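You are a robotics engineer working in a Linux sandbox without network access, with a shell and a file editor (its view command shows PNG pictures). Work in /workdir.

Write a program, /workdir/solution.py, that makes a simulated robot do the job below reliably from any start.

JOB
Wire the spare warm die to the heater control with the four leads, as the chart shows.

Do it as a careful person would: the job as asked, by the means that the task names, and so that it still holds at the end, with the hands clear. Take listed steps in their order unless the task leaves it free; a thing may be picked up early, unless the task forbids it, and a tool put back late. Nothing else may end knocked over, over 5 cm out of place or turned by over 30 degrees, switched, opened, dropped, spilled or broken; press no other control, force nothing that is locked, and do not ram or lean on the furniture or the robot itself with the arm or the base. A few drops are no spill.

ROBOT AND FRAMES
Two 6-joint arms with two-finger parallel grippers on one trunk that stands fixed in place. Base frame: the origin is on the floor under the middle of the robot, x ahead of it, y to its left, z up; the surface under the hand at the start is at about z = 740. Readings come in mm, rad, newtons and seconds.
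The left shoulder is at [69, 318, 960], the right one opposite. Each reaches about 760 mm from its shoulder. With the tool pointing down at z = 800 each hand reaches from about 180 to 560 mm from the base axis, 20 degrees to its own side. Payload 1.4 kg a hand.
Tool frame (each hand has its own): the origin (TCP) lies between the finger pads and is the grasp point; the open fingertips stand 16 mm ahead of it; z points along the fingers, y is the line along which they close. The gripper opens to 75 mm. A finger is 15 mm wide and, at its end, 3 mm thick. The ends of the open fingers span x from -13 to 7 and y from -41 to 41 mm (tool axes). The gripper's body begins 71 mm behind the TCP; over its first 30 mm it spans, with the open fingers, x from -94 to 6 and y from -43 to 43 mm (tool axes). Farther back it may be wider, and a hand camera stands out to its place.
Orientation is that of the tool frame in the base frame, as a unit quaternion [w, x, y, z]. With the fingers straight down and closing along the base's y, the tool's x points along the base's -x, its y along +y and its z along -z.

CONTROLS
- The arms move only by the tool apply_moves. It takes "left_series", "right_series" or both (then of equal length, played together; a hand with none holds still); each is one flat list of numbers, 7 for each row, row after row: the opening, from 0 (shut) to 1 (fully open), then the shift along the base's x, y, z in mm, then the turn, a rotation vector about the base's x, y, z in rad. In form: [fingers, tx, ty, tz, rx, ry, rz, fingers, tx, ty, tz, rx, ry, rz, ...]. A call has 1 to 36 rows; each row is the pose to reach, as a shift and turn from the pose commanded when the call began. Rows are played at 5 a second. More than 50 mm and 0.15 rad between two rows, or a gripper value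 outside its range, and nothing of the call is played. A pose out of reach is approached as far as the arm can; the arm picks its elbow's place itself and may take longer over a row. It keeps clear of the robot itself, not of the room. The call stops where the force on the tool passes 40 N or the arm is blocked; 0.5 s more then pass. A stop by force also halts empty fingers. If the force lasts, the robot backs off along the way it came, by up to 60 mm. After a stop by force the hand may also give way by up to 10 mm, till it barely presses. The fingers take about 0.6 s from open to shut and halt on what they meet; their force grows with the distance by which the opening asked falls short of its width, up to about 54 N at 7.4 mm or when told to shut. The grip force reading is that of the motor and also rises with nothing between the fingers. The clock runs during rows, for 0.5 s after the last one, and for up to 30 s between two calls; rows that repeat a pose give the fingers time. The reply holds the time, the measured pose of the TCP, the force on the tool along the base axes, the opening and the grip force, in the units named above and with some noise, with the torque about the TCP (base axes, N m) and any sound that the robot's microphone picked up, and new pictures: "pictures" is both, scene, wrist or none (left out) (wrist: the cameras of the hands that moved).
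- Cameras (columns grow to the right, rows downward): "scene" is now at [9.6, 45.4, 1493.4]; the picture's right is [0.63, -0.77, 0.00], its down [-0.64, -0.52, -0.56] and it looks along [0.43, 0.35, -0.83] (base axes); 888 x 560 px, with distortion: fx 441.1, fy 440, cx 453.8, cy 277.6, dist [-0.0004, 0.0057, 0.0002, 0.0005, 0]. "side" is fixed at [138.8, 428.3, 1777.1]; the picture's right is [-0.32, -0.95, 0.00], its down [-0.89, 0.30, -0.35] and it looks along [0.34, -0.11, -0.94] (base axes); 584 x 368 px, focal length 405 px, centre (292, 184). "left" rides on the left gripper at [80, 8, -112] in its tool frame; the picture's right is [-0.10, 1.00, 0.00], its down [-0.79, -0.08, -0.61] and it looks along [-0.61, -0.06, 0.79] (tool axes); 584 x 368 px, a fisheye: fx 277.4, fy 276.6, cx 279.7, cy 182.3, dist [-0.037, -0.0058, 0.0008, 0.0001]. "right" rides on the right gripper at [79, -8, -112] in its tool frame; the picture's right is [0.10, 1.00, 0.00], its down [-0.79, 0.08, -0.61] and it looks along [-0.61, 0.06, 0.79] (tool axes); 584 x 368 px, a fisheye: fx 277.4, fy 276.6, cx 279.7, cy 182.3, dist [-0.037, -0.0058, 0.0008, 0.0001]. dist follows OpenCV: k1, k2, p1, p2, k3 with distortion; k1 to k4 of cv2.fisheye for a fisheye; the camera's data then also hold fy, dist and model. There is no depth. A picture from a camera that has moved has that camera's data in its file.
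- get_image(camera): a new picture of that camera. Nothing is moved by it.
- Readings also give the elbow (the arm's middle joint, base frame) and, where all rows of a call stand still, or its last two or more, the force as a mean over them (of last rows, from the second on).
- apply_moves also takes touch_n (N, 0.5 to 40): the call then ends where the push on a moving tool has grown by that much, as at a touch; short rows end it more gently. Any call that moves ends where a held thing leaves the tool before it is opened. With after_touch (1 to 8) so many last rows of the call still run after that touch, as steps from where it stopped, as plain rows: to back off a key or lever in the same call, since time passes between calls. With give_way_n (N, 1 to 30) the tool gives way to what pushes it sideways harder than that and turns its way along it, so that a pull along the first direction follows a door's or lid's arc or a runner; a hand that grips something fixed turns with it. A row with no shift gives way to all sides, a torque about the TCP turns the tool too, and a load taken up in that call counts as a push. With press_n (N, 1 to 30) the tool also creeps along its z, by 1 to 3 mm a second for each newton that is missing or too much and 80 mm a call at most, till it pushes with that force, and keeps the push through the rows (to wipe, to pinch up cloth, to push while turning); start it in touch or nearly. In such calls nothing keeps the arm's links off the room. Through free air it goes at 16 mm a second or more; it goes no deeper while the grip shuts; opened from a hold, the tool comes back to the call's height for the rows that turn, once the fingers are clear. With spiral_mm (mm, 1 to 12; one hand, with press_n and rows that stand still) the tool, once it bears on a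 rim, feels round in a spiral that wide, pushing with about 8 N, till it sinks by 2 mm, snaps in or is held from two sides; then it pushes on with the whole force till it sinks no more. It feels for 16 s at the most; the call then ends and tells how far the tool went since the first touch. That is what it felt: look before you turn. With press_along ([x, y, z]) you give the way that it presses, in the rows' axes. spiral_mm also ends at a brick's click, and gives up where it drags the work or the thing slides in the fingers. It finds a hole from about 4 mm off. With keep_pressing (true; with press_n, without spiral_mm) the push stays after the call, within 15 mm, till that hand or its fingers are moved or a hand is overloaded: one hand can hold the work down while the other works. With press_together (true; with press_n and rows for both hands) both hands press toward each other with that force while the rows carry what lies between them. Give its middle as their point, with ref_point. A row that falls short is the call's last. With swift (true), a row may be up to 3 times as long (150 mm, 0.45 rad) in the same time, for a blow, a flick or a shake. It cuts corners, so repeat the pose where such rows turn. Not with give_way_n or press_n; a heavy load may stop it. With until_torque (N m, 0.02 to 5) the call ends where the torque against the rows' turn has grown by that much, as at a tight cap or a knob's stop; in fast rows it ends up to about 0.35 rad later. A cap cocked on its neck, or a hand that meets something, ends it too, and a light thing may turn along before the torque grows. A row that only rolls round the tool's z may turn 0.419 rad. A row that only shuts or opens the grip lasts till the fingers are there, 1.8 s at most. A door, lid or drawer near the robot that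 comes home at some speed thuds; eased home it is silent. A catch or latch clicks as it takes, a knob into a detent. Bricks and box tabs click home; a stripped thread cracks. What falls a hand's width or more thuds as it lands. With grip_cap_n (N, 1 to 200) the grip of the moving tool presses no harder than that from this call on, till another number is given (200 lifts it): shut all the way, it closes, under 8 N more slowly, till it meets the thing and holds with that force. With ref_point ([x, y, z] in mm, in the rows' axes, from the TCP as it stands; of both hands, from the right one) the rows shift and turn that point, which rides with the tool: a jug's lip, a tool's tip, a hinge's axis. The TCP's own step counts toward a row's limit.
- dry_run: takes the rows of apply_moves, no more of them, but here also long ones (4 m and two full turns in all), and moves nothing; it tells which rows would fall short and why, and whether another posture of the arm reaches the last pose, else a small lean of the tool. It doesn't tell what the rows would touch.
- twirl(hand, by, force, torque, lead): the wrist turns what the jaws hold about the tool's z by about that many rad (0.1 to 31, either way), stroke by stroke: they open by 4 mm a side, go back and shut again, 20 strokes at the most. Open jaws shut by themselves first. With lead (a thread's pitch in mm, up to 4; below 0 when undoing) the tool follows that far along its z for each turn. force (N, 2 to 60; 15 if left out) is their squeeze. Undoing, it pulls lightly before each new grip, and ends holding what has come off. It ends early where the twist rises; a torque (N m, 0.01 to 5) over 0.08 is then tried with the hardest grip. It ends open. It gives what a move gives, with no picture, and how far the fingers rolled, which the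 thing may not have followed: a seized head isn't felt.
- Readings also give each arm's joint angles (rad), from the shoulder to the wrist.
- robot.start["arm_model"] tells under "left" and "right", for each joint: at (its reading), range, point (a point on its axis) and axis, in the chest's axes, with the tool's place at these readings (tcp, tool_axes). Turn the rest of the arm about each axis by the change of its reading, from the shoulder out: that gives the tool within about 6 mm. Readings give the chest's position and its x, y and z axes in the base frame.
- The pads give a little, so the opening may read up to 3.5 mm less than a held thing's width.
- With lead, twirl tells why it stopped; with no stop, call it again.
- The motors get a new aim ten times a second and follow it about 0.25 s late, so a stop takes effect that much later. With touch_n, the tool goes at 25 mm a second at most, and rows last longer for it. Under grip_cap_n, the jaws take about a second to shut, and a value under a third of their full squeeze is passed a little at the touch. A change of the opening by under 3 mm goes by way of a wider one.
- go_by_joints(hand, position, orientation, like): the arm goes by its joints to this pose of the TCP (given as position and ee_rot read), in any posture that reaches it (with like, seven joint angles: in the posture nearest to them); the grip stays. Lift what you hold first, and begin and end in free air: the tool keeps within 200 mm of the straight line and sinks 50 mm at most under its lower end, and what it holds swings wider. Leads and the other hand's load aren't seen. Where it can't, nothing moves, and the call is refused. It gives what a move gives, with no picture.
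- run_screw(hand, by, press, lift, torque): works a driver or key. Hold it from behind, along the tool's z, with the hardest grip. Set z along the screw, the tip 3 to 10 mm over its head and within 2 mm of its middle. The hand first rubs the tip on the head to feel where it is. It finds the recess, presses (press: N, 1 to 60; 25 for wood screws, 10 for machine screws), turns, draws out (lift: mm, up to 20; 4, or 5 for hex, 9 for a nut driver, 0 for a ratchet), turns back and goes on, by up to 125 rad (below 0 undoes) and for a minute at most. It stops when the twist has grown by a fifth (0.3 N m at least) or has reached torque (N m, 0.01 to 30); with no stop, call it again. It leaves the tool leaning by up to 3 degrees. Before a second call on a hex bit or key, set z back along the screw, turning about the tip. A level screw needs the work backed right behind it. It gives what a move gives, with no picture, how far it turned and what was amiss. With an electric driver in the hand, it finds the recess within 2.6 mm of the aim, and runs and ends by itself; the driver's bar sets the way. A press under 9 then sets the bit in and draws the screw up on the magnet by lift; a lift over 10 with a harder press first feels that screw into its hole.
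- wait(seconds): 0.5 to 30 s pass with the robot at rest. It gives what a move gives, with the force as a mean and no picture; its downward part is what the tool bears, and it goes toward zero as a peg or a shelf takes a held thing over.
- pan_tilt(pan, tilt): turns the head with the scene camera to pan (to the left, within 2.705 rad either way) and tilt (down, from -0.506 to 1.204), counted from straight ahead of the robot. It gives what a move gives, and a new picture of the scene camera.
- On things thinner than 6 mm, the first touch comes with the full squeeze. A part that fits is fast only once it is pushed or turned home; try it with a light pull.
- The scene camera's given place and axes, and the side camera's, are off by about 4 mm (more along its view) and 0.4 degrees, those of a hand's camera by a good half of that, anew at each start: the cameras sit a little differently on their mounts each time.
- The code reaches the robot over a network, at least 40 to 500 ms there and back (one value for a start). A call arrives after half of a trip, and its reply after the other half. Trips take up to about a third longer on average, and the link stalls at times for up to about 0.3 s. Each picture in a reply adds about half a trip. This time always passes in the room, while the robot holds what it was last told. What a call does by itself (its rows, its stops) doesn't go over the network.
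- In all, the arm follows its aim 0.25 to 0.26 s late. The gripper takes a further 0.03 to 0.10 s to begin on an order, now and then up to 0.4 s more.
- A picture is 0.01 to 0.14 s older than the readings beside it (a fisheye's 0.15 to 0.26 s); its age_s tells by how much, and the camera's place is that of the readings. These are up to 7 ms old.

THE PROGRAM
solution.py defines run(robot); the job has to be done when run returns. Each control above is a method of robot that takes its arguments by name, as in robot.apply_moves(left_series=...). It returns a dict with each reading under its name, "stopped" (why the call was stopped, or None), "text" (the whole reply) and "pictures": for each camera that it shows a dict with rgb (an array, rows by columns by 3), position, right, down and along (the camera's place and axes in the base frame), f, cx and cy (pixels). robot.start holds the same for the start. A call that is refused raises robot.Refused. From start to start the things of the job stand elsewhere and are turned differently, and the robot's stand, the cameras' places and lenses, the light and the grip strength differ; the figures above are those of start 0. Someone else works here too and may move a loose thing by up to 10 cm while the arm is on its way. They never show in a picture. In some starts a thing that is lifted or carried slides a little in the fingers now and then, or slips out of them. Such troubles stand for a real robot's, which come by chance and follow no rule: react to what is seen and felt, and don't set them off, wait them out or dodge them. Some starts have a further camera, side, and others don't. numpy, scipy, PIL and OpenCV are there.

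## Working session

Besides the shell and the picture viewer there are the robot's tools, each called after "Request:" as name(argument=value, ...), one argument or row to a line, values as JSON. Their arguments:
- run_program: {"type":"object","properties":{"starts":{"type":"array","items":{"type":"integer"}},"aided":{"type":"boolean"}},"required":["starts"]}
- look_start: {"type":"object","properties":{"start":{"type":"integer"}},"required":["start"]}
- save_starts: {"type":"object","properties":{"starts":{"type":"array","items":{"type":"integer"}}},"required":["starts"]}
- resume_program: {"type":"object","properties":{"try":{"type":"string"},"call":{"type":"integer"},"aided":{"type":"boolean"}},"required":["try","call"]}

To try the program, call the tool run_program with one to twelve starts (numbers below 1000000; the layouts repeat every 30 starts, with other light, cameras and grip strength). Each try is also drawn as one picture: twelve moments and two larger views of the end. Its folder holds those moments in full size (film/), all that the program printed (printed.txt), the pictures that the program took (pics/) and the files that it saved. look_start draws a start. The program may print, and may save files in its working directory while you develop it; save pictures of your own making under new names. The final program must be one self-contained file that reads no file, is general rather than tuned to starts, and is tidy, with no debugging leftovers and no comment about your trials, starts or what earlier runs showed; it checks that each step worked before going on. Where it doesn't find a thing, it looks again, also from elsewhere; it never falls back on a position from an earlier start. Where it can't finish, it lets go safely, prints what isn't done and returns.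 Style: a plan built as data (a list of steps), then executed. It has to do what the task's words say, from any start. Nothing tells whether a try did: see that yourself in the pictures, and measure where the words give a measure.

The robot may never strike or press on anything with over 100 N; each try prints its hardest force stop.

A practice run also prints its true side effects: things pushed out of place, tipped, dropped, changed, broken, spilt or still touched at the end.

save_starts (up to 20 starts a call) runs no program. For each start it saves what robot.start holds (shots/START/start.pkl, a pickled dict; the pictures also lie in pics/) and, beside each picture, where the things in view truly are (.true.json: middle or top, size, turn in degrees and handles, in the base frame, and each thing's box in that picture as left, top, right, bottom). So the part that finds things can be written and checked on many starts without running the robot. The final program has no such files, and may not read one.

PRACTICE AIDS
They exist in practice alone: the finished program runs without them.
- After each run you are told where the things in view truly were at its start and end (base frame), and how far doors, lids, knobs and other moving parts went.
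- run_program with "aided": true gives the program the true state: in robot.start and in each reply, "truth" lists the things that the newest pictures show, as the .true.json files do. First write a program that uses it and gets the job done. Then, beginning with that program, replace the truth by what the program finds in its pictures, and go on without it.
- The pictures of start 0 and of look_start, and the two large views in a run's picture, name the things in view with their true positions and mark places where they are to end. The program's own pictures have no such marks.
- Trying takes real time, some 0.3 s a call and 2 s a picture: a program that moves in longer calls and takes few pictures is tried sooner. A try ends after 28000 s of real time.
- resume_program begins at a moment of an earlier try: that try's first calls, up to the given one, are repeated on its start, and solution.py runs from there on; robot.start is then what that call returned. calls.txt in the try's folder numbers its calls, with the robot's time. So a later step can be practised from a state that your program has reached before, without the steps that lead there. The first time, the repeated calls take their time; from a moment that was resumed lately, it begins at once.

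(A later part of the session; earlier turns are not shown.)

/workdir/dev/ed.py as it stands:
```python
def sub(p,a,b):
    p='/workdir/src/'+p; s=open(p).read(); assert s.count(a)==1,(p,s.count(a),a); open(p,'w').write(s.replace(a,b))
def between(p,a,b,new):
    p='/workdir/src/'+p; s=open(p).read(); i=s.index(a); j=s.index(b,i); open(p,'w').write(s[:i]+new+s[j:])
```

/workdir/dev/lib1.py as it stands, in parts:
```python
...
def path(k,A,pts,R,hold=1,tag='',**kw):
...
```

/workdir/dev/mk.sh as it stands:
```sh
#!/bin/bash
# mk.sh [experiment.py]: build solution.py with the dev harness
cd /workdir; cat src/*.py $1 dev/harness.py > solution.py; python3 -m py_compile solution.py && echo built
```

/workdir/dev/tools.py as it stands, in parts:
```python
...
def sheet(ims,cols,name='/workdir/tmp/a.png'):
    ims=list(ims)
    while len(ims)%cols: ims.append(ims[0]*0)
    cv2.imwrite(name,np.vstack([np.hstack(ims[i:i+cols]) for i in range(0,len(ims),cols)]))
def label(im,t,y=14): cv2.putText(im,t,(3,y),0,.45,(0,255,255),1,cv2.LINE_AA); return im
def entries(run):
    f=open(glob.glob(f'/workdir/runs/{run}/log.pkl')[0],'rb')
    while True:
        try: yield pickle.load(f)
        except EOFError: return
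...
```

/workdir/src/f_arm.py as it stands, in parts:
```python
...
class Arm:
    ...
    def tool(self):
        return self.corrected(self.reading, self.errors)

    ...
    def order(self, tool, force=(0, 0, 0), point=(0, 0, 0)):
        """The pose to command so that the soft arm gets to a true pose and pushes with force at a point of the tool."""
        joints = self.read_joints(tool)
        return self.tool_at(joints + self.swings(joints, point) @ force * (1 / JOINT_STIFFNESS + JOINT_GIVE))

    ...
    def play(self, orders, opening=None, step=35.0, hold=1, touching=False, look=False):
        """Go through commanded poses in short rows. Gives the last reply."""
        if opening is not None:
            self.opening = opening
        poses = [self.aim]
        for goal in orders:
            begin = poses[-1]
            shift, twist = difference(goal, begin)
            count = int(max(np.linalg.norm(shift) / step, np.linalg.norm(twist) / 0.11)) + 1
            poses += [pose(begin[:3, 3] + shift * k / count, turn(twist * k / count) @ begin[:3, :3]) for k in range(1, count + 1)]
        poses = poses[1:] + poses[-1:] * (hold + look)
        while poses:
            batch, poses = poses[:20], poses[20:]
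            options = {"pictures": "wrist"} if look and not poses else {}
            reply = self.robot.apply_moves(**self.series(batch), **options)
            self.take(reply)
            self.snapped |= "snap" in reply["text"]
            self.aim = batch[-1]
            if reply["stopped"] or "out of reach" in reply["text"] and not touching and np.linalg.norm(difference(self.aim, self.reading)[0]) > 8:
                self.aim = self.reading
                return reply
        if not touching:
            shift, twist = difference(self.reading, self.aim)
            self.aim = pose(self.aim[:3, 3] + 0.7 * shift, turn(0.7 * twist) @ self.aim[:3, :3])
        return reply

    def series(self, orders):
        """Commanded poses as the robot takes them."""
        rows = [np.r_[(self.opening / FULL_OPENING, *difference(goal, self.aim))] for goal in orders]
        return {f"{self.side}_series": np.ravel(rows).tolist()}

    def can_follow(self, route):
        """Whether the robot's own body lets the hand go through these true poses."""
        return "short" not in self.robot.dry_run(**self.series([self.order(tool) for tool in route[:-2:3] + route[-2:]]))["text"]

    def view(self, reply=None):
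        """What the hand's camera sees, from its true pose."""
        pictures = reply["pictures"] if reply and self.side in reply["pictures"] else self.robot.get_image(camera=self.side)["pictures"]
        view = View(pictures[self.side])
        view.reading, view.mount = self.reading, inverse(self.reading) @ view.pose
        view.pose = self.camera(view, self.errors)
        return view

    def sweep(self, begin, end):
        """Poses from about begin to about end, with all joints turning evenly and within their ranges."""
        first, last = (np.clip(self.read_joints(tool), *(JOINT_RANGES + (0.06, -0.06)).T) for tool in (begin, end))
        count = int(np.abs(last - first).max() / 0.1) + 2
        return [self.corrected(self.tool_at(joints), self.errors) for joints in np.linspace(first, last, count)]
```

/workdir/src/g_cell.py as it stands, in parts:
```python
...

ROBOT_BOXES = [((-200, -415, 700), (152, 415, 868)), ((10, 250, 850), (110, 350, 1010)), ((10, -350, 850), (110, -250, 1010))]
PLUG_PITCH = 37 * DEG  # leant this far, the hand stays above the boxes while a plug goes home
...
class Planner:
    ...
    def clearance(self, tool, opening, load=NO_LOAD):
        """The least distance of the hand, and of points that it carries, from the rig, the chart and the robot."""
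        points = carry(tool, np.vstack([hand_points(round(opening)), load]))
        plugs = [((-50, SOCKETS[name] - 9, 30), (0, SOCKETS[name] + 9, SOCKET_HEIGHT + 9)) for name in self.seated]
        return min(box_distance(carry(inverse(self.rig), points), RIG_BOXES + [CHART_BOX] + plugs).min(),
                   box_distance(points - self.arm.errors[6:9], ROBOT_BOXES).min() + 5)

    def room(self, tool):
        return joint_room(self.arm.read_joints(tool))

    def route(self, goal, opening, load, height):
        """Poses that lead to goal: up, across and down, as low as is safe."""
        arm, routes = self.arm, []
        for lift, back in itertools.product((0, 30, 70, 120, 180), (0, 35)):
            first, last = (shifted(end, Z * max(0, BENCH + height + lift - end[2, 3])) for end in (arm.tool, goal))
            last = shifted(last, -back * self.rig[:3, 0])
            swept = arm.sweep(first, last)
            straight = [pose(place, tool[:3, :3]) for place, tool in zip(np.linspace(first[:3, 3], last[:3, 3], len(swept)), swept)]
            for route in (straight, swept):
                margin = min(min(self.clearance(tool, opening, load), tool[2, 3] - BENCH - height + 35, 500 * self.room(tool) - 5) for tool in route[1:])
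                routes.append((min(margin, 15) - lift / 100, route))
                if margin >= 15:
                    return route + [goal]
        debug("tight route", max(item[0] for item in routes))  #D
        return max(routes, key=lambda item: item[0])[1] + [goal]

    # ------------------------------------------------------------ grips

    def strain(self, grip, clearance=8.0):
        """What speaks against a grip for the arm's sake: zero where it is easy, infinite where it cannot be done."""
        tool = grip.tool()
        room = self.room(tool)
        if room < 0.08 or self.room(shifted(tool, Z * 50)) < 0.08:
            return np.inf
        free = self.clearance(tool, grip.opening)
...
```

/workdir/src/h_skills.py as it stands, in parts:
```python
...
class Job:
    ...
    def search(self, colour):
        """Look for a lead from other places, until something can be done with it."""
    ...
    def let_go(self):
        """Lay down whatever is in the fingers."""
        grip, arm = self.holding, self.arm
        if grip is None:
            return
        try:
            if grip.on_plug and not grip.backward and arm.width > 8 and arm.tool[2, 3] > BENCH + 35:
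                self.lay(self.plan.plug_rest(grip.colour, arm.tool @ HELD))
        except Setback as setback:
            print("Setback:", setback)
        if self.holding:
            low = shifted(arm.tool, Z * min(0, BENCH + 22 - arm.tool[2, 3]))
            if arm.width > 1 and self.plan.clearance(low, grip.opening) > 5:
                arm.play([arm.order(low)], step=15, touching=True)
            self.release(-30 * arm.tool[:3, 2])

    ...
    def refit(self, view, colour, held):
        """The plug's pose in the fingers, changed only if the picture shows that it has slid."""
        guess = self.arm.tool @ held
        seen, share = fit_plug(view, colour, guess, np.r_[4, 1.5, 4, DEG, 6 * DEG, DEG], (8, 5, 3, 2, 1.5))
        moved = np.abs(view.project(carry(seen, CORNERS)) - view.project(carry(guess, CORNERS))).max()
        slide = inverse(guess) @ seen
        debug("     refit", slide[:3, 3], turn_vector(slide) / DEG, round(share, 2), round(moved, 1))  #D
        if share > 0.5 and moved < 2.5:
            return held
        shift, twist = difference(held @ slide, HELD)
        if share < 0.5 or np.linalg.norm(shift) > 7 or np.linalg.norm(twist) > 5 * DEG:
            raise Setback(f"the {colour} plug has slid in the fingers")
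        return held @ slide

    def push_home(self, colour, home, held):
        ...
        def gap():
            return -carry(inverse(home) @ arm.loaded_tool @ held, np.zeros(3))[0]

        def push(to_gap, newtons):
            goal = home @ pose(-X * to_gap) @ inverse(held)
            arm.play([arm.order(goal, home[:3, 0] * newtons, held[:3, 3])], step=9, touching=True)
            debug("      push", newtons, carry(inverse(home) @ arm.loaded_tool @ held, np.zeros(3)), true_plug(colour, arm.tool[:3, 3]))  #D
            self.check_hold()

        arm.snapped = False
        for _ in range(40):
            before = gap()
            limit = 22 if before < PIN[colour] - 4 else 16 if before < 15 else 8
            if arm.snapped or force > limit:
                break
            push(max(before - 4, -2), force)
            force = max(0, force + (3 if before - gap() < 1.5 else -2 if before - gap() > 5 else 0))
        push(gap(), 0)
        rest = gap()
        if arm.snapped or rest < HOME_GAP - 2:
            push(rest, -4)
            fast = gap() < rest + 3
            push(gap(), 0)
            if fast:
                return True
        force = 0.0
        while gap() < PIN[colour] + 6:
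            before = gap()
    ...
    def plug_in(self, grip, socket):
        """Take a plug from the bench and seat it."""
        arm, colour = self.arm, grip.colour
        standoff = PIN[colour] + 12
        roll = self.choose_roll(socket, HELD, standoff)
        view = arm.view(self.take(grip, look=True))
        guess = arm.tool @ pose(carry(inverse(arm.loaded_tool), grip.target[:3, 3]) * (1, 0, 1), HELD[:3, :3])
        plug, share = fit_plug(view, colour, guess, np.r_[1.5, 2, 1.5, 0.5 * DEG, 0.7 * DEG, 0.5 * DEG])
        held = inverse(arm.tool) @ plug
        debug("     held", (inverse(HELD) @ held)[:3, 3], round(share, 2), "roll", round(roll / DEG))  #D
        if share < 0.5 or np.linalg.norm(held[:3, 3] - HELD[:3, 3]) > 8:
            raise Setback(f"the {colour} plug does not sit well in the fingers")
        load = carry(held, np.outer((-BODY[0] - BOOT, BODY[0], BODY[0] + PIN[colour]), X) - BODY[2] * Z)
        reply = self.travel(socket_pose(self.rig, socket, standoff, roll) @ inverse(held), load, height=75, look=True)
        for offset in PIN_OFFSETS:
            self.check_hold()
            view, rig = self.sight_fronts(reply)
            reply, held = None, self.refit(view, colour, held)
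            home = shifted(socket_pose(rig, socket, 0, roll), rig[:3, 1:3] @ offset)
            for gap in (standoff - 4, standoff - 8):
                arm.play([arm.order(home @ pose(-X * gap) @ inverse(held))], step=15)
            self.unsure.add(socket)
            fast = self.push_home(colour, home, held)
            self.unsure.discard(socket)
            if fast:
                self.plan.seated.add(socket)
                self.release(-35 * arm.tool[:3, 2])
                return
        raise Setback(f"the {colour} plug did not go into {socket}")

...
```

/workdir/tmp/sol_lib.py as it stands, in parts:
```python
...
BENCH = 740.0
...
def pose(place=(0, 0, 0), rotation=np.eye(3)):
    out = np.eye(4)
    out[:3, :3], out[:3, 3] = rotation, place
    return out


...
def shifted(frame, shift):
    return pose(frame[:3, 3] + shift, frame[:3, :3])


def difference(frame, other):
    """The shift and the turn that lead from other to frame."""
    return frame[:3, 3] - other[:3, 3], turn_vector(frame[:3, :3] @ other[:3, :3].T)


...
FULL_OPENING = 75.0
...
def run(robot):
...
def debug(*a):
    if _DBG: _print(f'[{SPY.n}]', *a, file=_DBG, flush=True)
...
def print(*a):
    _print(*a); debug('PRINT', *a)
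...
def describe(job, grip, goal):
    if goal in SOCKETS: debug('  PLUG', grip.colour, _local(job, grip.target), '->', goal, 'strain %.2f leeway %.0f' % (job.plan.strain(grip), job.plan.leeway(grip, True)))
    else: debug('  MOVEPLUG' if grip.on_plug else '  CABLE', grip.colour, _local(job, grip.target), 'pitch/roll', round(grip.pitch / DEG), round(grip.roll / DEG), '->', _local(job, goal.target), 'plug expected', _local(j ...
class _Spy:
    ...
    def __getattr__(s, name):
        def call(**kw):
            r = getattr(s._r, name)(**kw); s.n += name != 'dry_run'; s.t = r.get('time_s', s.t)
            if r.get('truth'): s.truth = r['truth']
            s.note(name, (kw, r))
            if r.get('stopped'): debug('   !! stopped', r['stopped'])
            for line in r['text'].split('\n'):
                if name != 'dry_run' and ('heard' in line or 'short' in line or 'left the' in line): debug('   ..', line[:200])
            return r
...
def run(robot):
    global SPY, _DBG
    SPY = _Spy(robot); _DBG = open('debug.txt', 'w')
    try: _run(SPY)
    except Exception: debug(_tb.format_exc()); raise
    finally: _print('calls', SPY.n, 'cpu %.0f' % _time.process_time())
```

View /workdir/tmp/a.png

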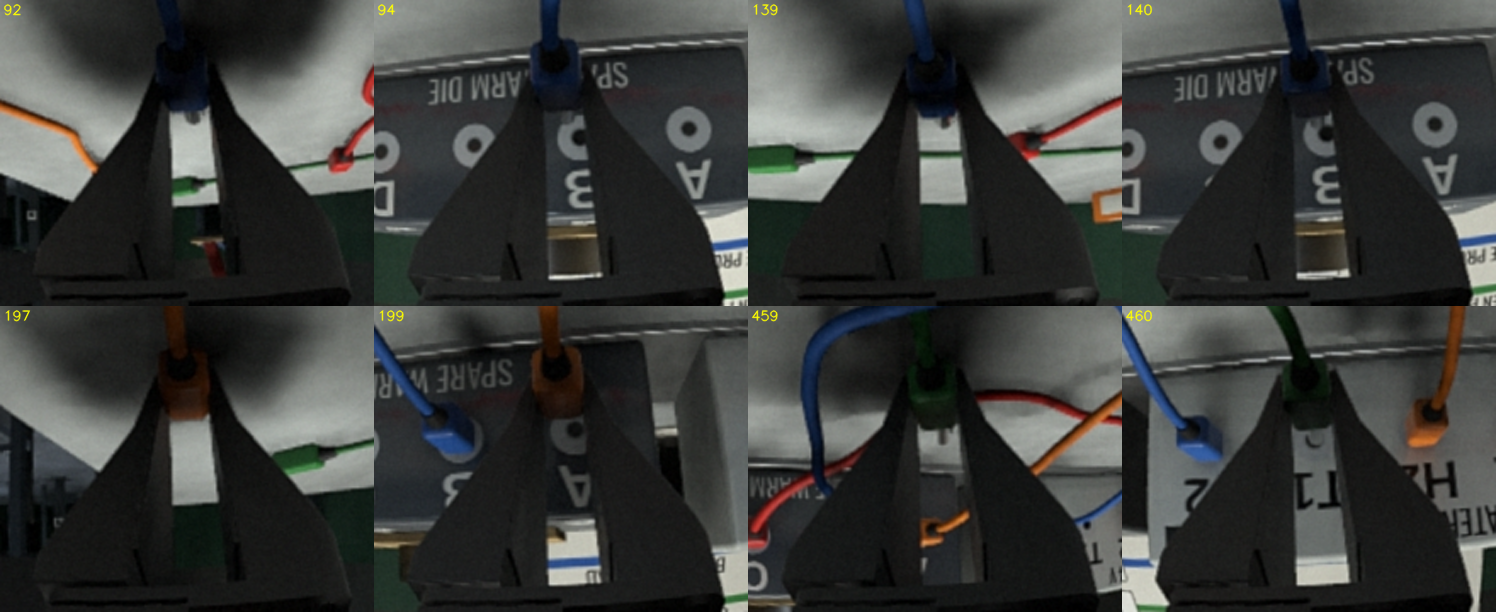

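```bash
cd /workdir; PYTHONPATH=dev python3 - <<'E'
from ed import *
between('f_arm.py','    def series(self, orders):','    def view(self','''    def series(self, orders):
        """Commanded poses as the robot takes them."""
        rows = [np.zeros(7)]
        for goal in orders:
            shift, twist = difference(goal, self.aim)
            if twist @ rows[-1][4:] < -1:
                twist *= 1 - 2 * np.pi / np.linalg.norm(twist)
            rows.append(np.r_[self.opening / FULL_OPENING, shift, twist])
        return {f"{self.side}_series": np.ravel(rows[1:]).tolist()}

    def can_follow(self, route):
        """Whether the robot's own body lets the hand go through these true poses."""
        orders = [self.order(tool) for tool in route[:-2:len(route) // 20 + 1] + route[-2:]]
        return "short" not in self.robot.dry_run(**self.series(orders))["text"]

''')
between('g_cell.py','    def route(self','    # ------------------------------------------------------------ grips','''    def routes(self, goal, opening, load, height):
        """Ways from the hand's pose to above goal: up and across, the lowest of the safe ones first."""
        arm, tight = self.arm, []
        for lift, back in itertools.product((0, 30, 70, 120, 180), (0, 35)):
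            first, last = (shifted(end, Z * max(0, BENCH + height + lift - end[2, 3])) for end in (arm.tool, goal))
            last = shifted(last, -back * self.rig[:3, 0])
            swept = arm.sweep(first, last)
            straight = [pose(place, tool[:3, :3]) for place, tool in zip(np.linspace(first[:3, 3], last[:3, 3], len(swept)), swept)]
            for route in (straight, swept):
                margin = min(min(self.clearance(tool, opening, load), tool[2, 3] - BENCH - height + 35, 500 * self.room(tool) - 5) for tool in route[1:])
                if margin >= 15:
                    yield route
                else:
                    tight.append((lift / 100 - margin, route))
        debug("tight route", -min(item[0] for item in tight))  #D
        yield from (route for _, route in sorted(tight, key=lambda item: item[0])[:3])

    def route(self, goal, opening, load, height):
        """The first such way that the robot's own body allows, and goal."""
        refused = []
        for route in itertools.islice(self.routes(goal, opening, load, height), 8):
            if self.arm.can_follow(route):
                return route + [goal]
            debug("route refused")  #D
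            refused.append(route)
        return refused[0] + [goal]

''')
sub('g_cell.py','((10, 250, 850), (110, 350, 1010)), ((10, -350, 850), (110, -250, 1010))]','((0, 240, 850), (120, 360, 1100)), ((0, -360, 850), (120, -240, 1100))]')
sub('h_skills.py','if share > 0.5 and moved < 2.5:','if share > 0.3 and moved < 2.5:')
sub('h_skills.py','if share < 0.5 or np.linalg.norm(held[:3, 3]','if share < 0.35 or np.linalg.norm(held[:3, 3]')
sub('h_skills.py','''        push(gap(), 0)
        rest = gap()
''','''        if arm.snapped:
            push(gap() - 3, min(force + 2, 15))
        push(gap(), 0)
        rest = gap()
''')
E
dev/mk.sh
cat > dev/sum.py <<'E'
"""sum.py run...: short digest of debug.txt"""
import sys,re,glob
for pat in sys.argv[1:]:
  for d in sorted(glob.glob(f'/workdir/runs/{pat}*')):
    L=open(d+'/debug.txt').read().split('\n'); out=[]; last=None
    for i,l in enumerate(L):
        m=re.match(r'\[(\d+)\]\s*(.*)',l)
        if not m: 
            if l.strip(): out.append(l[:120])
            continue
        n,t=m.groups(); s=None
        if t.startswith('PLUG'): s='P '+t.split()[1][0]+'>'+re.search(r'-> (\w+)',t).group(1)
        elif t.startswith('CABLE'): s='C '+t.split()[1][0]
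        elif t.startswith('MOVEPLUG'): s='M '+t.split()[1][0]
        elif 'heard' in t: s='*' if 'snap' in t else 'HEARD '+t[9:40]
        elif t.startswith('PRINT'): s='<<'+t[6:].replace('Setback: ','')+'>>'
        elif t.startswith('held') and not t.endswith('roll 0'): s='roll'+t.split()[-1]
        elif 'out of reach' in t: s='OOR'
        elif 'left the' in t: s='SLIP'
        elif t.startswith('tight'): s='tight%.0f'%float(t.split()[-1])
        elif t.startswith('route refused'): s='rr'
        elif 'stopped' in t and 'blocked' not in t: s='STOP '+t[10:70]
        elif t.startswith('refit') and float(t.split()[-1])>2.5: s='slid'+t.split()[-1]
        if s and s!=last: out.append(s if s in('*','rr') or s.startswith('roll') else f'{n}:{s}')
        if s: last=s
    print(d.split('/')[-1],' '.join(out)[:1800]); print()
E
```

```text
built
```

Request:
run_program(
  starts=[13,2,15,19],
  aided=true,
)

```text
start 13: the program ran to its end; ended at 729 s after 388 calls; force stops 0; side effects: none; picture: runs/019_start13/film.png
truly, at the start (base frame, mm): red lead middle [437.0, 281.0, 743.0]; red plug middle [438.0, 521.0, 747.0], turned 128.0 degrees; red plug middle [438.0, 41.0, 747.0], turned -137.0 degrees; orange lead middle [314.0, 273.0, 743.0]; orange plug middle [338.0, 511.0, 747.0], turned 111.0 degrees; orange plug middle [291.0, 34.0, 747.0], turned -135.0 degrees; green lead middle [494.0, 444.0, 743.0]; green plug middle [472.0, 693.0, 747.0], turned 83.0 degrees; green plug middle [515.0, 195.0, 747.0], turned -80.0 degrees; blue lead middle [370.0, 368.0, 743.0]; blue plug middle [355.0, 618.0, 747.0], turned 71.0 degrees; blue plug middle [383.0, 119.0, 747.0], turned -68.0 degrees
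truly, at the end (base frame, mm): red lead middle [433.0, 351.0, 758.0]; red plug middle [525.0, 520.0, 785.0], turned -143.0 degrees; red plug middle [524.0, 188.0, 783.0], turned 179.0 degrees; orange lead middle [405.0, 380.0, 763.0]; orange plug middle [525.0, 472.0, 785.0], turned -160.0 degrees; orange plug middle [523.0, 284.0, 785.0], turned 72.0 degrees; green lead middle [426.0, 289.0, 762.0]; green plug middle [534.0, 424.0, 785.0], turned -100.0 degrees; green plug middle [535.0, 140.0, 785.0], turned 79.0 degrees; blue lead middle [399.0, 308.0, 762.0]; blue plug middle [535.0, 376.0, 785.0], turned -141.0 degrees; blue plug middle [535.0, 236.0, 785.0], turned -137.0 degrees
Setback: the green plug has slid in the fingers
All four leads are plugged in as the chart shows.
calls 324 cpu 20

start 2: the program ran to its end; ended at 1299 s after 645 calls; force stops 0; side effects: none; picture: runs/019_start2/film.png
truly, at the start (base frame, mm): red lead middle [454.0, 267.0, 743.0]; red plug middle [432.0, 506.0, 747.0], turned 134.0 degrees; red plug middle [479.0, 28.0, 747.0], turned -131.0 degrees; orange lead middle [319.0, 275.0, 743.0]; orange plug middle [318.0, 515.0, 747.0], turned 117.0 degrees; orange plug middle [322.0, 36.0, 747.0], turned -129.0 degrees; green lead middle [646.0, 237.0, 743.0]; green plug middle [603.0, -7.0, 747.0], turned 18.0 degrees; blue lead middle [376.0, 441.0, 743.0]; blue plug middle [368.0, 691.0, 747.0], turned 69.0 degrees; blue plug middle [383.0, 192.0, 747.0], turned -69.0 degrees
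truly, at the end (base frame, mm): red lead middle [434.0, 354.0, 758.0]; red plug middle [525.0, 520.0, 785.0], turned -46.0 degrees; red plug middle [525.0, 188.0, 785.0], turned 82.0 degrees; orange lead middle [405.0, 374.0, 761.0]; orange plug middle [525.0, 472.0, 785.0], turned -153.0 degrees; orange plug middle [524.0, 284.0, 784.0], turned -176.0 degrees; green lead middle [444.0, 269.0, 768.0]; green plug middle [534.0, 424.0, 785.0], turned 91.0 degrees; green plug middle [535.0, 140.0, 785.0], turned -51.0 degrees; blue lead middle [400.0, 311.0, 759.0]; blue plug middle [535.0, 376.0, 785.0], turned -102.0 degrees; blue plug middle [533.0, 236.0, 785.0], turned 116.0 degrees
Setback: the green plug has slid in the fingers
Setback: there is no room for the hand at the green lead
Setback: the green lead is not where it was
Could not plug in end 2 of the green lead: the green lead is not plugged in
Setback: the orange plug has slid in the fingers
Setback: the green lead is not where it was
Setback: the green lead is not where it was
Setback: there is no room for the hand at the green lead
All four leads are plugged in as the chart shows.
calls 527 cpu 37

start 15: the program ran to its end; ended at 11176 s after 7444 calls; force stops 0; side effects: none; picture: runs/019_start15/film.png
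truly, at the start (base frame, mm): red lead middle [341.0, 284.0, 746.0]; red plug middle [236.0, 496.0, 747.0], turned 148.0 degrees; red plug middle [477.0, 81.0, 747.0], turned 125.0 degrees; orange lead middle [398.0, 112.0, 743.0]; orange plug middle [197.0, 242.0, 747.0], turned 169.0 degrees; orange plug middle [599.0, -17.0, 747.0], turned -63.0 degrees; green lead middle [346.0, 286.0, 743.0]; green plug middle [158.0, 450.0, 747.0], turned 129.0 degrees; green plug middle [534.0, 121.0, 747.0], turned -38.0 degrees; blue lead middle [380.0, 170.0, 744.0]; blue plug middle [220.0, 363.0, 747.0], turned 98.0 degrees; blue plug middle [533.0, -28.0, 747.0], turned -51.0 degrees; wiring chart middle [687.0, 336.0, 903.0], turned -54.0 degrees
truly, at the end (base frame, mm): red lead middle [400.0, 72.0, 753.0]; red plug middle [500.0, 27.0, 747.0], turned -86.0 degrees; red plug middle [520.0, 150.0, 785.0], turned 164.0 degrees; orange lead middle [341.0, 226.0, 762.0]; orange plug middle [320.0, 351.0, 785.0], turned 144.0 degrees; orange plug middle [452.0, 216.0, 784.0], turned 156.0 degrees; green lead middle [359.0, 171.0, 745.0]; green plug middle [271.0, 399.0, 747.0], turned -151.0 degrees; green plug middle [481.0, -11.0, 748.0], turned -12.0 degrees; blue lead middle [340.0, 159.0, 763.0]; blue plug middle [394.0, 289.0, 785.0], turned 36.0 degrees; blue plug middle [494.0, 191.0, 785.0], turned 58.0 degrees
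 arm did not get where it was sent
Could not plug in end 2 of the orange lead: the orange lead is not plugged in
Setback: the green plug did not go into D
Setback: the green plug did not go into D
Setback: the green plug did not go into D
Setback: the green plug did not go into D
Setback: the green plug did not go into D
Setback: the green plug has slid in the fingers
Could not plug in end 1 of the green lead: the green lead is not plugged in
Setback: the green plug did not go into D
Setback: the green plug did not go into D
Setback: the green plug sticks in its socket
Setback: the green plug sticks in its socket
Could not plug in end 2 of the green lead: the green lead is not plugged in
Setback: the red plug did not go into C
Setback: the hand does not reach socket H1
Setback: the hand does not reach socket H1
Setback: the red plug did not go into C
Setback: the red plug has slid in the fingers
Setback: the red plug did not go into C
Setback: the hand does not reach socket H1
Setback: the hand does not reach socket H1
Setback: the hand does not reach socket H1
Setback: the hand does not reach socket H1
Could not plug in end 2 of the red lead: the red lead is not plugged in
Setback: the blue plug has slid in the fingers
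Setback: the blue plug has slid in the fingers
Setback: the blue plug has slid in the fingers
Setback: the blue plug has slid in the fingers
Could not plug in end 2 of the blue lead: the blue lead is not plugged in
Setback: the green plug sticks in its socket
Setback: the green plug did not go into D
Setback: the green plug sticks in its socket
Setback: the green plug sticks in its socket
Setback: the green plug has slid in the fingers
Setback: the green plug has slid in the fingers
Could not plug in end 1 of the green lead: the green lead is not plugged in
Setback: the green plug has slid in the fingers
Setback: the green plug sticks in its socket
Setback: the green plug sticks in its socket
Setback: the green plug did not go into D
Could not plug in end 2 of the green lead: the green lead is not plugged in
Setback: the hand does not reach socket H1
Setback: the hand does not reach socket H1
Setback: the hand does not reach socket H1
Setback: the hand does not reach socket H1
Setback: the hand does not reach socket H1
Could not plug in end 2 of the red lead: the red lead is not plugged in
Setback: the blue plug has slid in the fingers
Setback: the blue plug did not go into T2
Not done: red in H1, green in T1, green in D
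calls 6724 cpu 352

start 19: the program ran to its end; ended at 13064 s after 7296 calls; force stops 1, the hardest at 40 N; side effects: hl orange lead b on the floor; hl green lead b on the floor; hl blue lead a on the floor; hl blue lead b on the floor; picture: runs/019_start19/film.png
truly, at the start (base frame, mm): red lead middle [544.0, 41.0, 743.0]; red plug middle [367.0, 201.0, 747.0], turned 155.0 degrees; red plug middle [728.0, -111.0, 747.0], turned -57.0 degrees; orange lead middle [346.0, 50.0, 743.0]; orange plug middle [190.0, 232.0, 747.0], turned 158.0 degrees; orange plug middle [503.0, -131.0, 747.0], turned -88.0 degrees; green lead middle [507.0, 131.0, 745.0]; green plug middle [346.0, 317.0, 747.0], turned 118.0 degrees; green plug middle [649.0, -72.0, 747.0], turned -49.0 degrees; blue lead middle [406.0, 229.0, 743.0]; blue plug middle [221.0, 396.0, 747.0], turned 113.0 degrees; blue plug middle [589.0, 60.0, 747.0], turned -24.0 degrees; wiring chart middle [645.0, 397.0, 903.0], turned -51.0 degrees
truly, at the end (base frame, mm): red lead middle [307.0, 128.0, 755.0]; red plug middle [357.0, 314.0, 785.0], turned 39.0 degrees; red plug middle [447.0, 7.0, 747.0], turned 57.0 degrees; orange lead middle [126.0, 178.0, 37.0]; orange plug middle [-13.0, 362.0, 7.0], turned 96.0 degrees; green lead middle [334.0, -14.0, 21.0]; green plug middle [168.0, -97.0, 53.0], turned 155.0 degrees; green plug middle [314.0, -96.0, 7.0], turned 172.0 degrees; blue lead middle [416.0, -74.0, 5.0]; blue plug middle [348.0, -76.0, 12.0], turned 135.0 degrees
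ound within reach
Setback: no part of the green lead was found within reach
Setback: no part of the green lead was found within reach
Setback: no part of the green lead was found within reach
Setback: no part of the green lead was found within reach
Could not plug in end 1 of the green lead: the green lead is not plugged in
Setback: no part of the green lead was found within reach
Setback: no part of the green lead was found within reach
Setback: no part of the green lead was found within reach
Setback: no part of the green lead was found within reach
Setback: no part of the green lead was found within reach
Setback: no part of the green lead was found within reach
Setback: no part of the green lead was found within reach
Setback: no part of the green lead was found within reach
Setback: no part of the green lead was found within reach
Could not plug in end 2 of the green lead: the green lead is not plugged in
Setback: the red plug did not go into C
Setback: the arm did not get where it was sent
Setback: the red plug has slid in the fingers
Setback: the red plug did not go into C
Could not plug in end 2 of the red lead: the red lead is not plugged in
Setback: no part of the orange lead was found within reach
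Setback: no part of the orange lead was found within reach
Setback: no part of the orange lead was found within reach
Setback: no part of the orange lead was found within reach
Setback: no part of the orange lead was found within reach
Setback: no part of the orange lead was found within reach
Setback: no part of the orange lead was found within reach
Setback: no part of the orange lead was found within reach
Setback: no part of the orange lead was found within reach
Could not plug in end 1 of the orange lead: the orange lead is not plugged in
Setback: no part of the orange lead was found within reach
Setback: no part of the orange lead was found within reach
Setback: no part of the orange lead was found within reach
Setback: no part of the orange lead was found within reach
Setback: no part of the orange lead was found within reach
Setback: no part of the orange lead was found within reach
Setback: no part of the orange lead was found within reach
Setback: no part of the orange lead was found within reach
Setback: no part of the orange lead was found within reach
Could not plug in end 2 of the orange lead: the orange lead is not plugged in
Not done: red in C, orange in H2, orange in A, green in T1, green in D, blue in T2, blue in B
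calls 6680 cpu 438
```

```bash
cd /workdir; python3 dev/sum.py 019_start15 019_start19 019_start2; grep -m3 "errors\|rig" runs/019_start15/debug.txt;  grep -m3 "errors\|rig" runs/019_start19/debug.txt
```

```text
019_start15 5:tight-5 10:tight3 13:C g 13:tight-5 19:<<the green lead is not properly in the fingers>> 24:C g 24:tight-5 30:<<the green lead is not properly in the fingers>> 35:M g 35:tight-5 46:tight-11 49:P g>D 49:tight-16 49:tight-25 * 91:HEARD  pop * 138:HEARD  pop * 174:HEARD  pop 193:<<the green plug did not go into D>> 197:tight-15 200:P g>D 200:tight-16 200:tight-12 207:slid3.4 207:<<the green plug has slid in the fingers>> 211:tight-15 214:P g>D 214:tight-17 214:tight-13 * 251:HEARD  pop * 304:HEARD  pop * 338:HEARD  pop 356:<<the green plug did not go into D>> 360:tight-15 363:C g 363:tight-10 373:tight-9 376:P g>D 376:tight-16 376:tight-14 * 414:HEARD  pop * 465:HEARD  pop * 496:HEARD  pop 514:<<the green plug did not go into D>> 518:tight-15 521:C g 521:tight-18 531:tight-10 534:<<Could not plug in end 1 of the green lead: the green lead is not plugged in>> 534:P g>D 534:tight-16 534:tight-12 * 572:HEARD  pop * 618:HEARD  pop * 656:HEARD  pop 675:<<the green plug did not go into D>> 679:tight-15 682:C g 682:tight-15 692:tight-10 695:P g>D 695:tight-16 695:tight-14 * 736:HEARD  pop * 783:HEARD  pop * 814:HEARD  pop 833:<<the green plug did not go into D>> 837:tight-15 840:C g 840:tight-17 850:tight-9 854:C g 854:tight-11 868:P g>D 868:tight-15 868:tight-17 * 916:HEARD  pop * 964:HEARD  pop * 998:HEARD  pop 1017:<<the green plug did not go into D>> 1021:tight-15 1024:C g 1024:tight-13 1034:tight-11 1038:P g>D 1038:tight-14 1038:tight-18 * 1079:<<the green plug sticks in its socket>> 1079:tight-17 1082:tight-12 1082:tight-9 1107:HEARD  pop 1112:tight-15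 1115:<<Could not plug in end 2 of the green lead: the green lead is not plugged in>> 1115:P r>C 1115:tight-3 1115:tight-23 1123:slid3.0 1123:<<the red plug has slid in the fingers>> 1127:tight-15 1130:P r>C 1130:tight-3 113

019_start19 6:tight-11 13:tight-6 16:C b 16:tight-3 22:<<the blue lead is not properly in the fingers>> 27:C b 27:tight-21 33:<<the blue lead is not properly in the fingers>> 35:tight-8 38:C b 38:tight-19 48:tight-9 51:P b>B 51:tight-14 51:tight-21 * 89:HEARD  pop * 122:HEARD  pop * 150:HEARD  pop * 186:HEARD  pop 188:slid2.7 * 222:HEARD  pop 223:<<the blue plug did not go into B>> 227:tight-13 230:P b>B 230:tight-13 230:tight-12 * 266:HEARD  pop * 297:HEARD  pop 299:slid2.6 * 343:HEARD  pop * 381:HEARD  pop * 414:HEARD  pop 415:<<the blue plug did not go into B>> 419:tight-13 422:P b>B 422:tight-13 * 461:HEARD  pop * 488:HEARD  pop * 515:HEARD  pop * 549:HEARD  pop * 580:<<the blue plug sticks in its socket>> 580:tight-15 583:tight-14 583:tight-8 615:HEARD  pop 620:tight-3 623:C b 623:tight-19 633:tight-8 636:C b 636:tight-22 646:tight-12 649:<<Could not plug in end 1 of the blue lead: the blue lead is not plugged in>> 649:C b 649:tight-3 659:tight-9 662:C b 662:tight-19 672:tight-10 675:C b 675:tight-5 687:tight-12 690:P b>B 690:tight-13 690:tight-12 * 732:HEARD  pop * 768:HEARD  pop * 800:HEARD  pop 803:slid2.9 * 833:HEARD  pop * 867:HEARD  pop 868:<<the blue plug did not go into B>> 872:tight-12 875:P b>B 875:tight-14 875:tight-10 * 912:HEARD  pop * 962:HEARD  pop * 1001:HEARD  pop * 1036:HEARD  pop 1037:<<the blue plug did not go into B>> 1041:tight-12 1044:C b 1044:tight-15 1054:tight-6 1057:P b>B 1057:tight-14 1057:tight-9 * 1091:HEARD  pop * 1138:HEARD  pop * 1167:HEARD  pop * 1200:HEARD  pop 1201:<<the blue plug did not go into B>> 1205:tight-12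 1208:C b 1208:tight-7 1220:tight-12 1224:P b>B 1224:tight-14 1224:tight-13 * 1258:HEARD  pop * 1290:HEARD  pop * 1321:HEARD  pop * 1353:HEARD  pop * 1380:HEARD  pop 1381:<<the blue plug did not go into B>> 1385:tight-12 1388:<<Coul

019_start2 22:C g 68:P g>T1 76:slid8.4 76:<<the green plug has slid in the fingers>> 83:P g>T1 * 117:C g 133:<<there is no room for the hand at the green lead>> 135:C g 221:<<the green lead is not where it was>> 223:<<Could not plug in end 2 of the green lead: the green lead is not plugged in>> 223:P r>H1 * 249:P r>C * 278:P b>B * 312:P b>T2 * 342:P o>H2 * 368:P o>A 377:slid6.9 377:<<the orange plug has slid in the fingers>> 384:P o>A 392:slid2.9 * 412:C g 438:<<the green lead is not where it was>> 441:C g 444:<<the green lead is not where it was>> 447:C g 448:<<there is no room for the hand at the green lead>> 450:C g 478:M g 492:P g>D 499:slid2.9 * 527:<<All four leads are plugged in as the chart shows.>>

[4] rig [437.  275.9] 44.147889756541154 0.73551464
[10] errors [-1.6 -0.4  0.1  3.9 -1.8  2. ] [22.  14.9 -2.2  0.8 -0.9 -1.5] [-0.2 -0.1 -0.1]
[5] rig [509.1 191.6] 45.14788975654116 0.73240066
[13] errors [ 0.3 -0.7  0.   5.7  1.9  1.8] [30.   3.9 -4.6  0.4  0.1 -1.7] [-0.2  0.1  0.1]
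```

```bash
cd /workdir; ls -ld --time-style=full-iso runs/019_*/debug.txt runs/018_*/debug.txt solution.py | cut -c33-; for d in runs/019_* runs/018_*; do ls -l --time-style=full-iso $d/pics | sed -n 2p | cut -c33-; done; awk -F'[][]' '$2>=5 && $2<=93' runs/019_start15/debug.txt | cut -c1-175 | grep -v "gap\|route"
```

```text
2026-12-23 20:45:57.118823247 +0000 runs/018_start13/debug.txt
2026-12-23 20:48:55.946830789 +0000 runs/018_start2/debug.txt
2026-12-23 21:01:46.018863270 +0000 runs/019_start13/debug.txt
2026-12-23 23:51:22.619292502 +0000 runs/019_start15/debug.txt
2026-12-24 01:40:18.087568157 +0000 runs/019_start19/debug.txt
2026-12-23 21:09:52.470883788 +0000 runs/019_start2/debug.txt
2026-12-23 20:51:33.742837445 +0000 solution.py
1970-01-01 00:00:00.000000000 +0000 000_left.json
1970-01-01 00:00:00.000000000 +0000 000_left.json
1970-01-01 00:00:00.000000000 +0000 000_left.json
1970-01-01 00:00:00.000000000 +0000 000_left.json
1970-01-01 00:00:00.000000000 +0000 000_left.json
1970-01-01 00:00:00.000000000 +0000 000_left.json
[5] chart 0 0.95 {'red': ('H1', 'C'), 'orange': ('H2', 'A'), 'green': ('T1', 'D'), 'blue': ('T2', 'B')}
[5] == calibrate the hand
[7]   calib (17, 11.6)
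[8]   calib (20, 0.9)
[9]   calib (10, 2.4)
[10]   calib (20, 1.3)
[10] errors [-1.6 -0.4  0.1  3.9 -1.8  2. ] [22.  14.9 -2.2  0.8 -0.9 -1.5] [-0.2 -0.1 -0.1]
[10] == find the leads
[13] survey {'red': (2, 46), 'orange': (2, 51), 'green': (1, 42), 'blue': (2, 44)}
[13] == plug in end 1 of the green lead
[13]   CABLE green [-34. -98. -82.] pitch/roll 15 23 -> [-190. -105. -107.] plug expected [-186. -172.  -78.] (1.26, 0.54, 68) plugs [array([ -27., -166.,  -86.])]
[15]      cable seen [-0.7 -0.9] 0
[16]      cable seen [0. 0.] 0
[18]      down [-2.  -1.3 -1. ]
[19]      shut 0.0
[19] PRINT Setback: the green lead is not properly in the fingers
[24] survey {'red': (2, 46), 'orange': (2, 50), 'green': (1, 39), 'blue': (2, 45)}
[24]   CABLE green [-34. -66. -83.] pitch/roll 15 23 -> [-190.  -70. -108.] plug expected [-178. -167.  -70.] (1.49, 0.52, 100) plugs [array([ -26., -165.,  -92.])]
[26]      cable seen [-1.7 -2.2] 0
[27]      cable seen [-0.7  0.7] 0
[29]      down [-1.9 -2.2 -1. ]
[30]      shut 0.0
[30] PRINT Setback: the green lead is not properly in the fingers
[35] survey {'red': (2, 49), 'orange': (2, 50), 'green': (1, 43), 'blue': (2, 45)}
[35]   MOVEPLUG green [ -26. -164.  -92.] pitch/roll 15 23 -> [-190. -175.  -92.] plug expected [-190. -176.  -83.] (1.67, 0.45, 1) plugs [array([ -26., -164.,  -92.])]
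[38]      plug seen [-1.3 -2.4 -4.5] 1 1.3 1.0
[39]      plug seen [-0.3 -1.8 -0.3] 0 1.3 0.94
[41]      down [-0.9 -1.1  3.5]
[42]      shut 13.6
[49] survey {'red': (2, 48), 'orange': (2, 56), 'green': (2, 40), 'blue': (2, 45)}
[49]   PLUG green [-184. -176. -113.] -> D strain 0.00 leeway 34
[53]      plug seen [-4.5 -1.5 -1.8] 0 1.16 1.0
[54]      plug seen [-0.  -5.4 -1.1] 1 1.06 0.95
[56]      down [1.3 0.8 2.5]
[57]      shut 13.2
[57]      held [-2.2  0.6  1. ] 0.88 roll 0
[59]      refit [ 0.9 -0.2 -0.1] [ 0.4 -1.  -0.3] 1.0 0.8
[62]       push 0.0 [-32.1  -0.2   0.1] ([539.0, 99.0, 786.0], 90)
[63]       push 0 [-29.1  -1.5   0.3] ([541.0, 101.0, 787.0], 90)
[64]       push 0 [-26.9  -0.5  -0.3] ([543.0, 103.0, 786.0], 90)
[65]       push 0 [-25.5   0.2  -0.8] ([543.0, 104.0, 786.0], 90)
[66]       push 3 [-17.1   1.3  -1.4] ([548.0, 110.0, 785.0], 90)
[67]       push 1 [-16.7   1.2  -1.1] ([548.0, 110.0, 785.0], 89)
[68]       push 4 [-10.3   1.   -1.2] ([553.0, 114.0, 785.0], 90)
[69]       push 2 [-9.9  1.2 -1.2] ([553.0, 115.0, 785.0], 90)
[70]       push 5 [-8.6  1.8 -1.1] ([553.0, 115.0, 785.0], 90)
[71]       push 8 [-6.5  2.1 -1.4] ([554.0, 116.0, 785.0], 90)
[72]       push 8 [-6.3  2.3 -1.4] ([554.0, 116.0, 785.0], 90)
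[73]       push 11 [ 1.9  2.3 -1.3] ([560.0, 122.0, 785.0], 90)
[74]       push 9 [ 3.1  2.1 -0.9] ([561.0, 123.0, 785.0], 90)
[75]    .. heard: snap
[75]       push 12 [ 5.2  2.3 -1.4] ([562.0, 124.0, 785.0], 90)
[76]       push 14 [ 6.   3.1 -1.8] ([562.0, 124.0, 785.0], 90)
[77]       push 0 [ 2.1  0.3 -1.4] ([562.0, 124.0, 785.0], 90)
[78]       push -4 [-2.  -1.8 -1.8] ([562.0, 124.0, 785.0], 90)
[79]       push 0 [-0.1 -1.  -1.1] ([562.0, 124.0, 785.0], 90)
[80]       push -0.0 [-0.8 -1.6 -1.4] ([562.0, 124.0, 785.0], 90)
[81]       push -3.0 [-2.1 -2.3 -1.8] ([562.0, 123.0, 785.0], 90)
[82]       push -6.0 [-3.6 -2.3 -1.8] ([562.0, 123.0, 785.0], 90)
[83]       push -9.0 [-8.3 -2.8 -1.7] ([560.0, 121.0, 785.0], 90)
[84]       push -4.5 [-7.1 -3.  -1.3] ([560.0, 121.0, 785.0], 90)
[85]       push -7.5 [-8.8 -2.6 -2. ] ([559.0, 120.0, 785.0], 90)
[86]       push -3.75 [-7.5 -2.9 -1.7] ([559.0, 120.0, 785.0], 90)
[87]       push -6.75 [-8.3 -2.6 -2. ] ([559.0, 120.0, 785.0], 90)
[88]       push -9.75 [-13.8  -2.7  -2.1] ([556.0, 117.0, 785.0], 90)
[89]       push -4.875 [-12.4  -3.   -1.8] ([556.0, 117.0, 785.0], 90)
[90]       push -7.875 [-13.9  -2.9  -2.1] ([556.0, 117.0, 785.0], 90)
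[91]    .. heard: pop
[91]       push -10.875 [-88.4   1.8 -18.5] ([498.0, 61.0, 766.0], 79)
[92]       push 0 [-91.7  -0.7  -4.6] ([498.0, 59.0, 781.0], 90)
[93]      refit [ 2.3 -0.4 -0.2] [ 0.5 -1.4  0.5] 0.95 1.7
```

```bash
cd /workdir; cat > tmp/q4.py <<'E'
import sys; sys.path.insert(0,'dev')
from tools import *
run=sys.argv[1]; want=[int(a) for a in sys.argv[2:]]; ims=[]
for n,tag,d in entries(run):
    if n>max(want): break
    if tag in('apply_moves','get_image','pan_tilt') and n in want and d[1].get('pictures'):
        k,p=list(d[1]['pictures'].items())[0]; im=p['rgb'][:,:,::-1]; ims.append(label(cv2.resize(im,(666,420),interpolation=cv2.INTER_AREA if k=='scene' else cv2.INTER_CUBIC),str(n)))
sheet(ims,2 if len(ims)<=4 else 3)
E
python3 tmp/q4.py 019_start19 16 20 51 1388; python3 dev/sum.py 019_start19 >/dev/null; grep -n "survey" runs/019_start19/debug.txt | awk 'NR%12==1' | head -14 | cut -c1-110; awk -F'[][]' '$2>=5 && $2<=51' runs/019_start19/debug.txt | cut -c1-175 | grep -v "gap\|route"
```

```text
17:[16] survey {'red': (2, 41), 'orange': (2, 54), 'green': (2, 48), 'blue': (2, 43)}
639:[690] survey {'red': (2, 42), 'orange': (2, 50), 'green': (2, 46), 'blue': (2, 43)}
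2325:[2412] survey {'red': (2, 43), 'orange': (2, 36), 'green': (2, 44), 'blue': (2, 44)}
3194:[3316] survey {'red': (2, 42), 'orange': (2, 38), 'green': (2, 44), 'blue': (2, 43)}
4113:[4281] survey {'red': (2, 20), 'orange': (0, 3), 'green': (1, 21), 'blue': (1, 19)}
4472:[4672] survey {'red': (2, 19), 'orange': (0, 3), 'green': (1, 19), 'blue': (1, 18)}
4536:[4758] survey {'red': (2, 21), 'orange': (0, 4), 'green': (1, 17), 'blue': (1, 17)}
4750:[4996] survey {'red': (2, 32), 'orange': (0, 0), 'green': (0, 0), 'blue': (0, 0)}
4776:[5024] survey {'red': (2, 33), 'orange': (0, 0), 'green': (0, 0), 'blue': (0, 0)}
4800:[5052] survey {'red': (2, 33), 'orange': (0, 0), 'green': (0, 0), 'blue': (0, 0)}
4826:[5080] survey {'red': (2, 33), 'orange': (0, 0), 'green': (0, 0), 'blue': (0, 0)}
4850:[5108] survey {'red': (2, 31), 'orange': (0, 0), 'green': (0, 0), 'blue': (0, 0)}
4876:[5136] survey {'red': (2, 31), 'orange': (0, 0), 'green': (0, 0), 'blue': (0, 0)}
4900:[5164] survey {'red': (2, 29), 'orange': (0, 0), 'green': (0, 0), 'blue': (0, 0)}
[5] rig [509.1 191.6] 45.14788975654116 0.73240066
[5] == read the chart
[6] chart 0 0.95 {'red': ('H1', 'C'), 'orange': ('H2', 'A'), 'green': ('T1', 'D'), 'blue': ('T2', 'B')}
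[6] == calibrate the hand
[8]   calib (20, 10.5)
[9]   calib (13, 1.8)
[10]   calib (17, 2.2)
[11]   calib (12, 0.6)
[12]   calib (15, 0.2)
[13]   calib (20, 0.4)
[13] errors [ 0.3 -0.7  0.   5.7  1.9  1.8] [30.   3.9 -4.6  0.4  0.1 -1.7] [-0.2  0.1  0.1]
[13] == find the leads
[16] survey {'red': (2, 41), 'orange': (2, 54), 'green': (2, 48), 'blue': (2, 43)}
[16] == plug in end 1 of the blue lead
[16]   CABLE blue [-38. -56. -87.] pitch/roll 15 23 -> [-190.  -35.  -87.] plug expected [-144. -113.  -46.] (2.27, 0.46, 92) plugs [array([ -32., -148.,  -90.]), array([-55.,
[18]      cable seen [0.1 1.6] -1
[19]      cable seen [0.5 0.5] 0
[21]      down [-1.1 -2.4 -0.5]
[22]      shut 0.0
[22] PRINT Setback: the blue lead is not properly in the fingers
[27] survey {'red': (2, 41), 'orange': (2, 51), 'green': (2, 51), 'blue': (2, 42)}
[27]   CABLE blue [-34. -74. -83.] pitch/roll 15 23 -> [-170.  -35.  -83.] plug expected [-140. -102.  -56.] (1.95, 0.39, 74) plugs [array([ -32., -148.,  -93.]), array([-55.,
[29]      cable seen [0.5 0.5] 1
[30]      cable seen [0.  0.1] 0
[32]      down [-2.1 -1.8 -0.3]
[33]      shut 0.0
[33] PRINT Setback: the blue lead is not properly in the fingers
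[38] survey {'red': (2, 43), 'orange': (2, 56), 'green': (2, 47), 'blue': (2, 44)}
[38]   CABLE blue [-29. -96. -86.] pitch/roll 15 23 -> [-150.  -70.  -86.] plug expected [-135. -117.  -63.] (2.13, 0.38, 50) plugs [array([ -32., -146.,  -99.]), array([-55.,
[40]      cable seen [-0.6 -0.8] -2
[41]      cable seen [0.1 0.1] 1
[43]      down [-0.3 -1.8 -0.3]
[44]      shut 3.0
[51] survey {'red': (2, 39), 'orange': (2, 58), 'green': (2, 41), 'blue': (2, 40)}
[51]   PLUG blue [-163. -124. -111.] -> B strain 0.00 leeway 35
```

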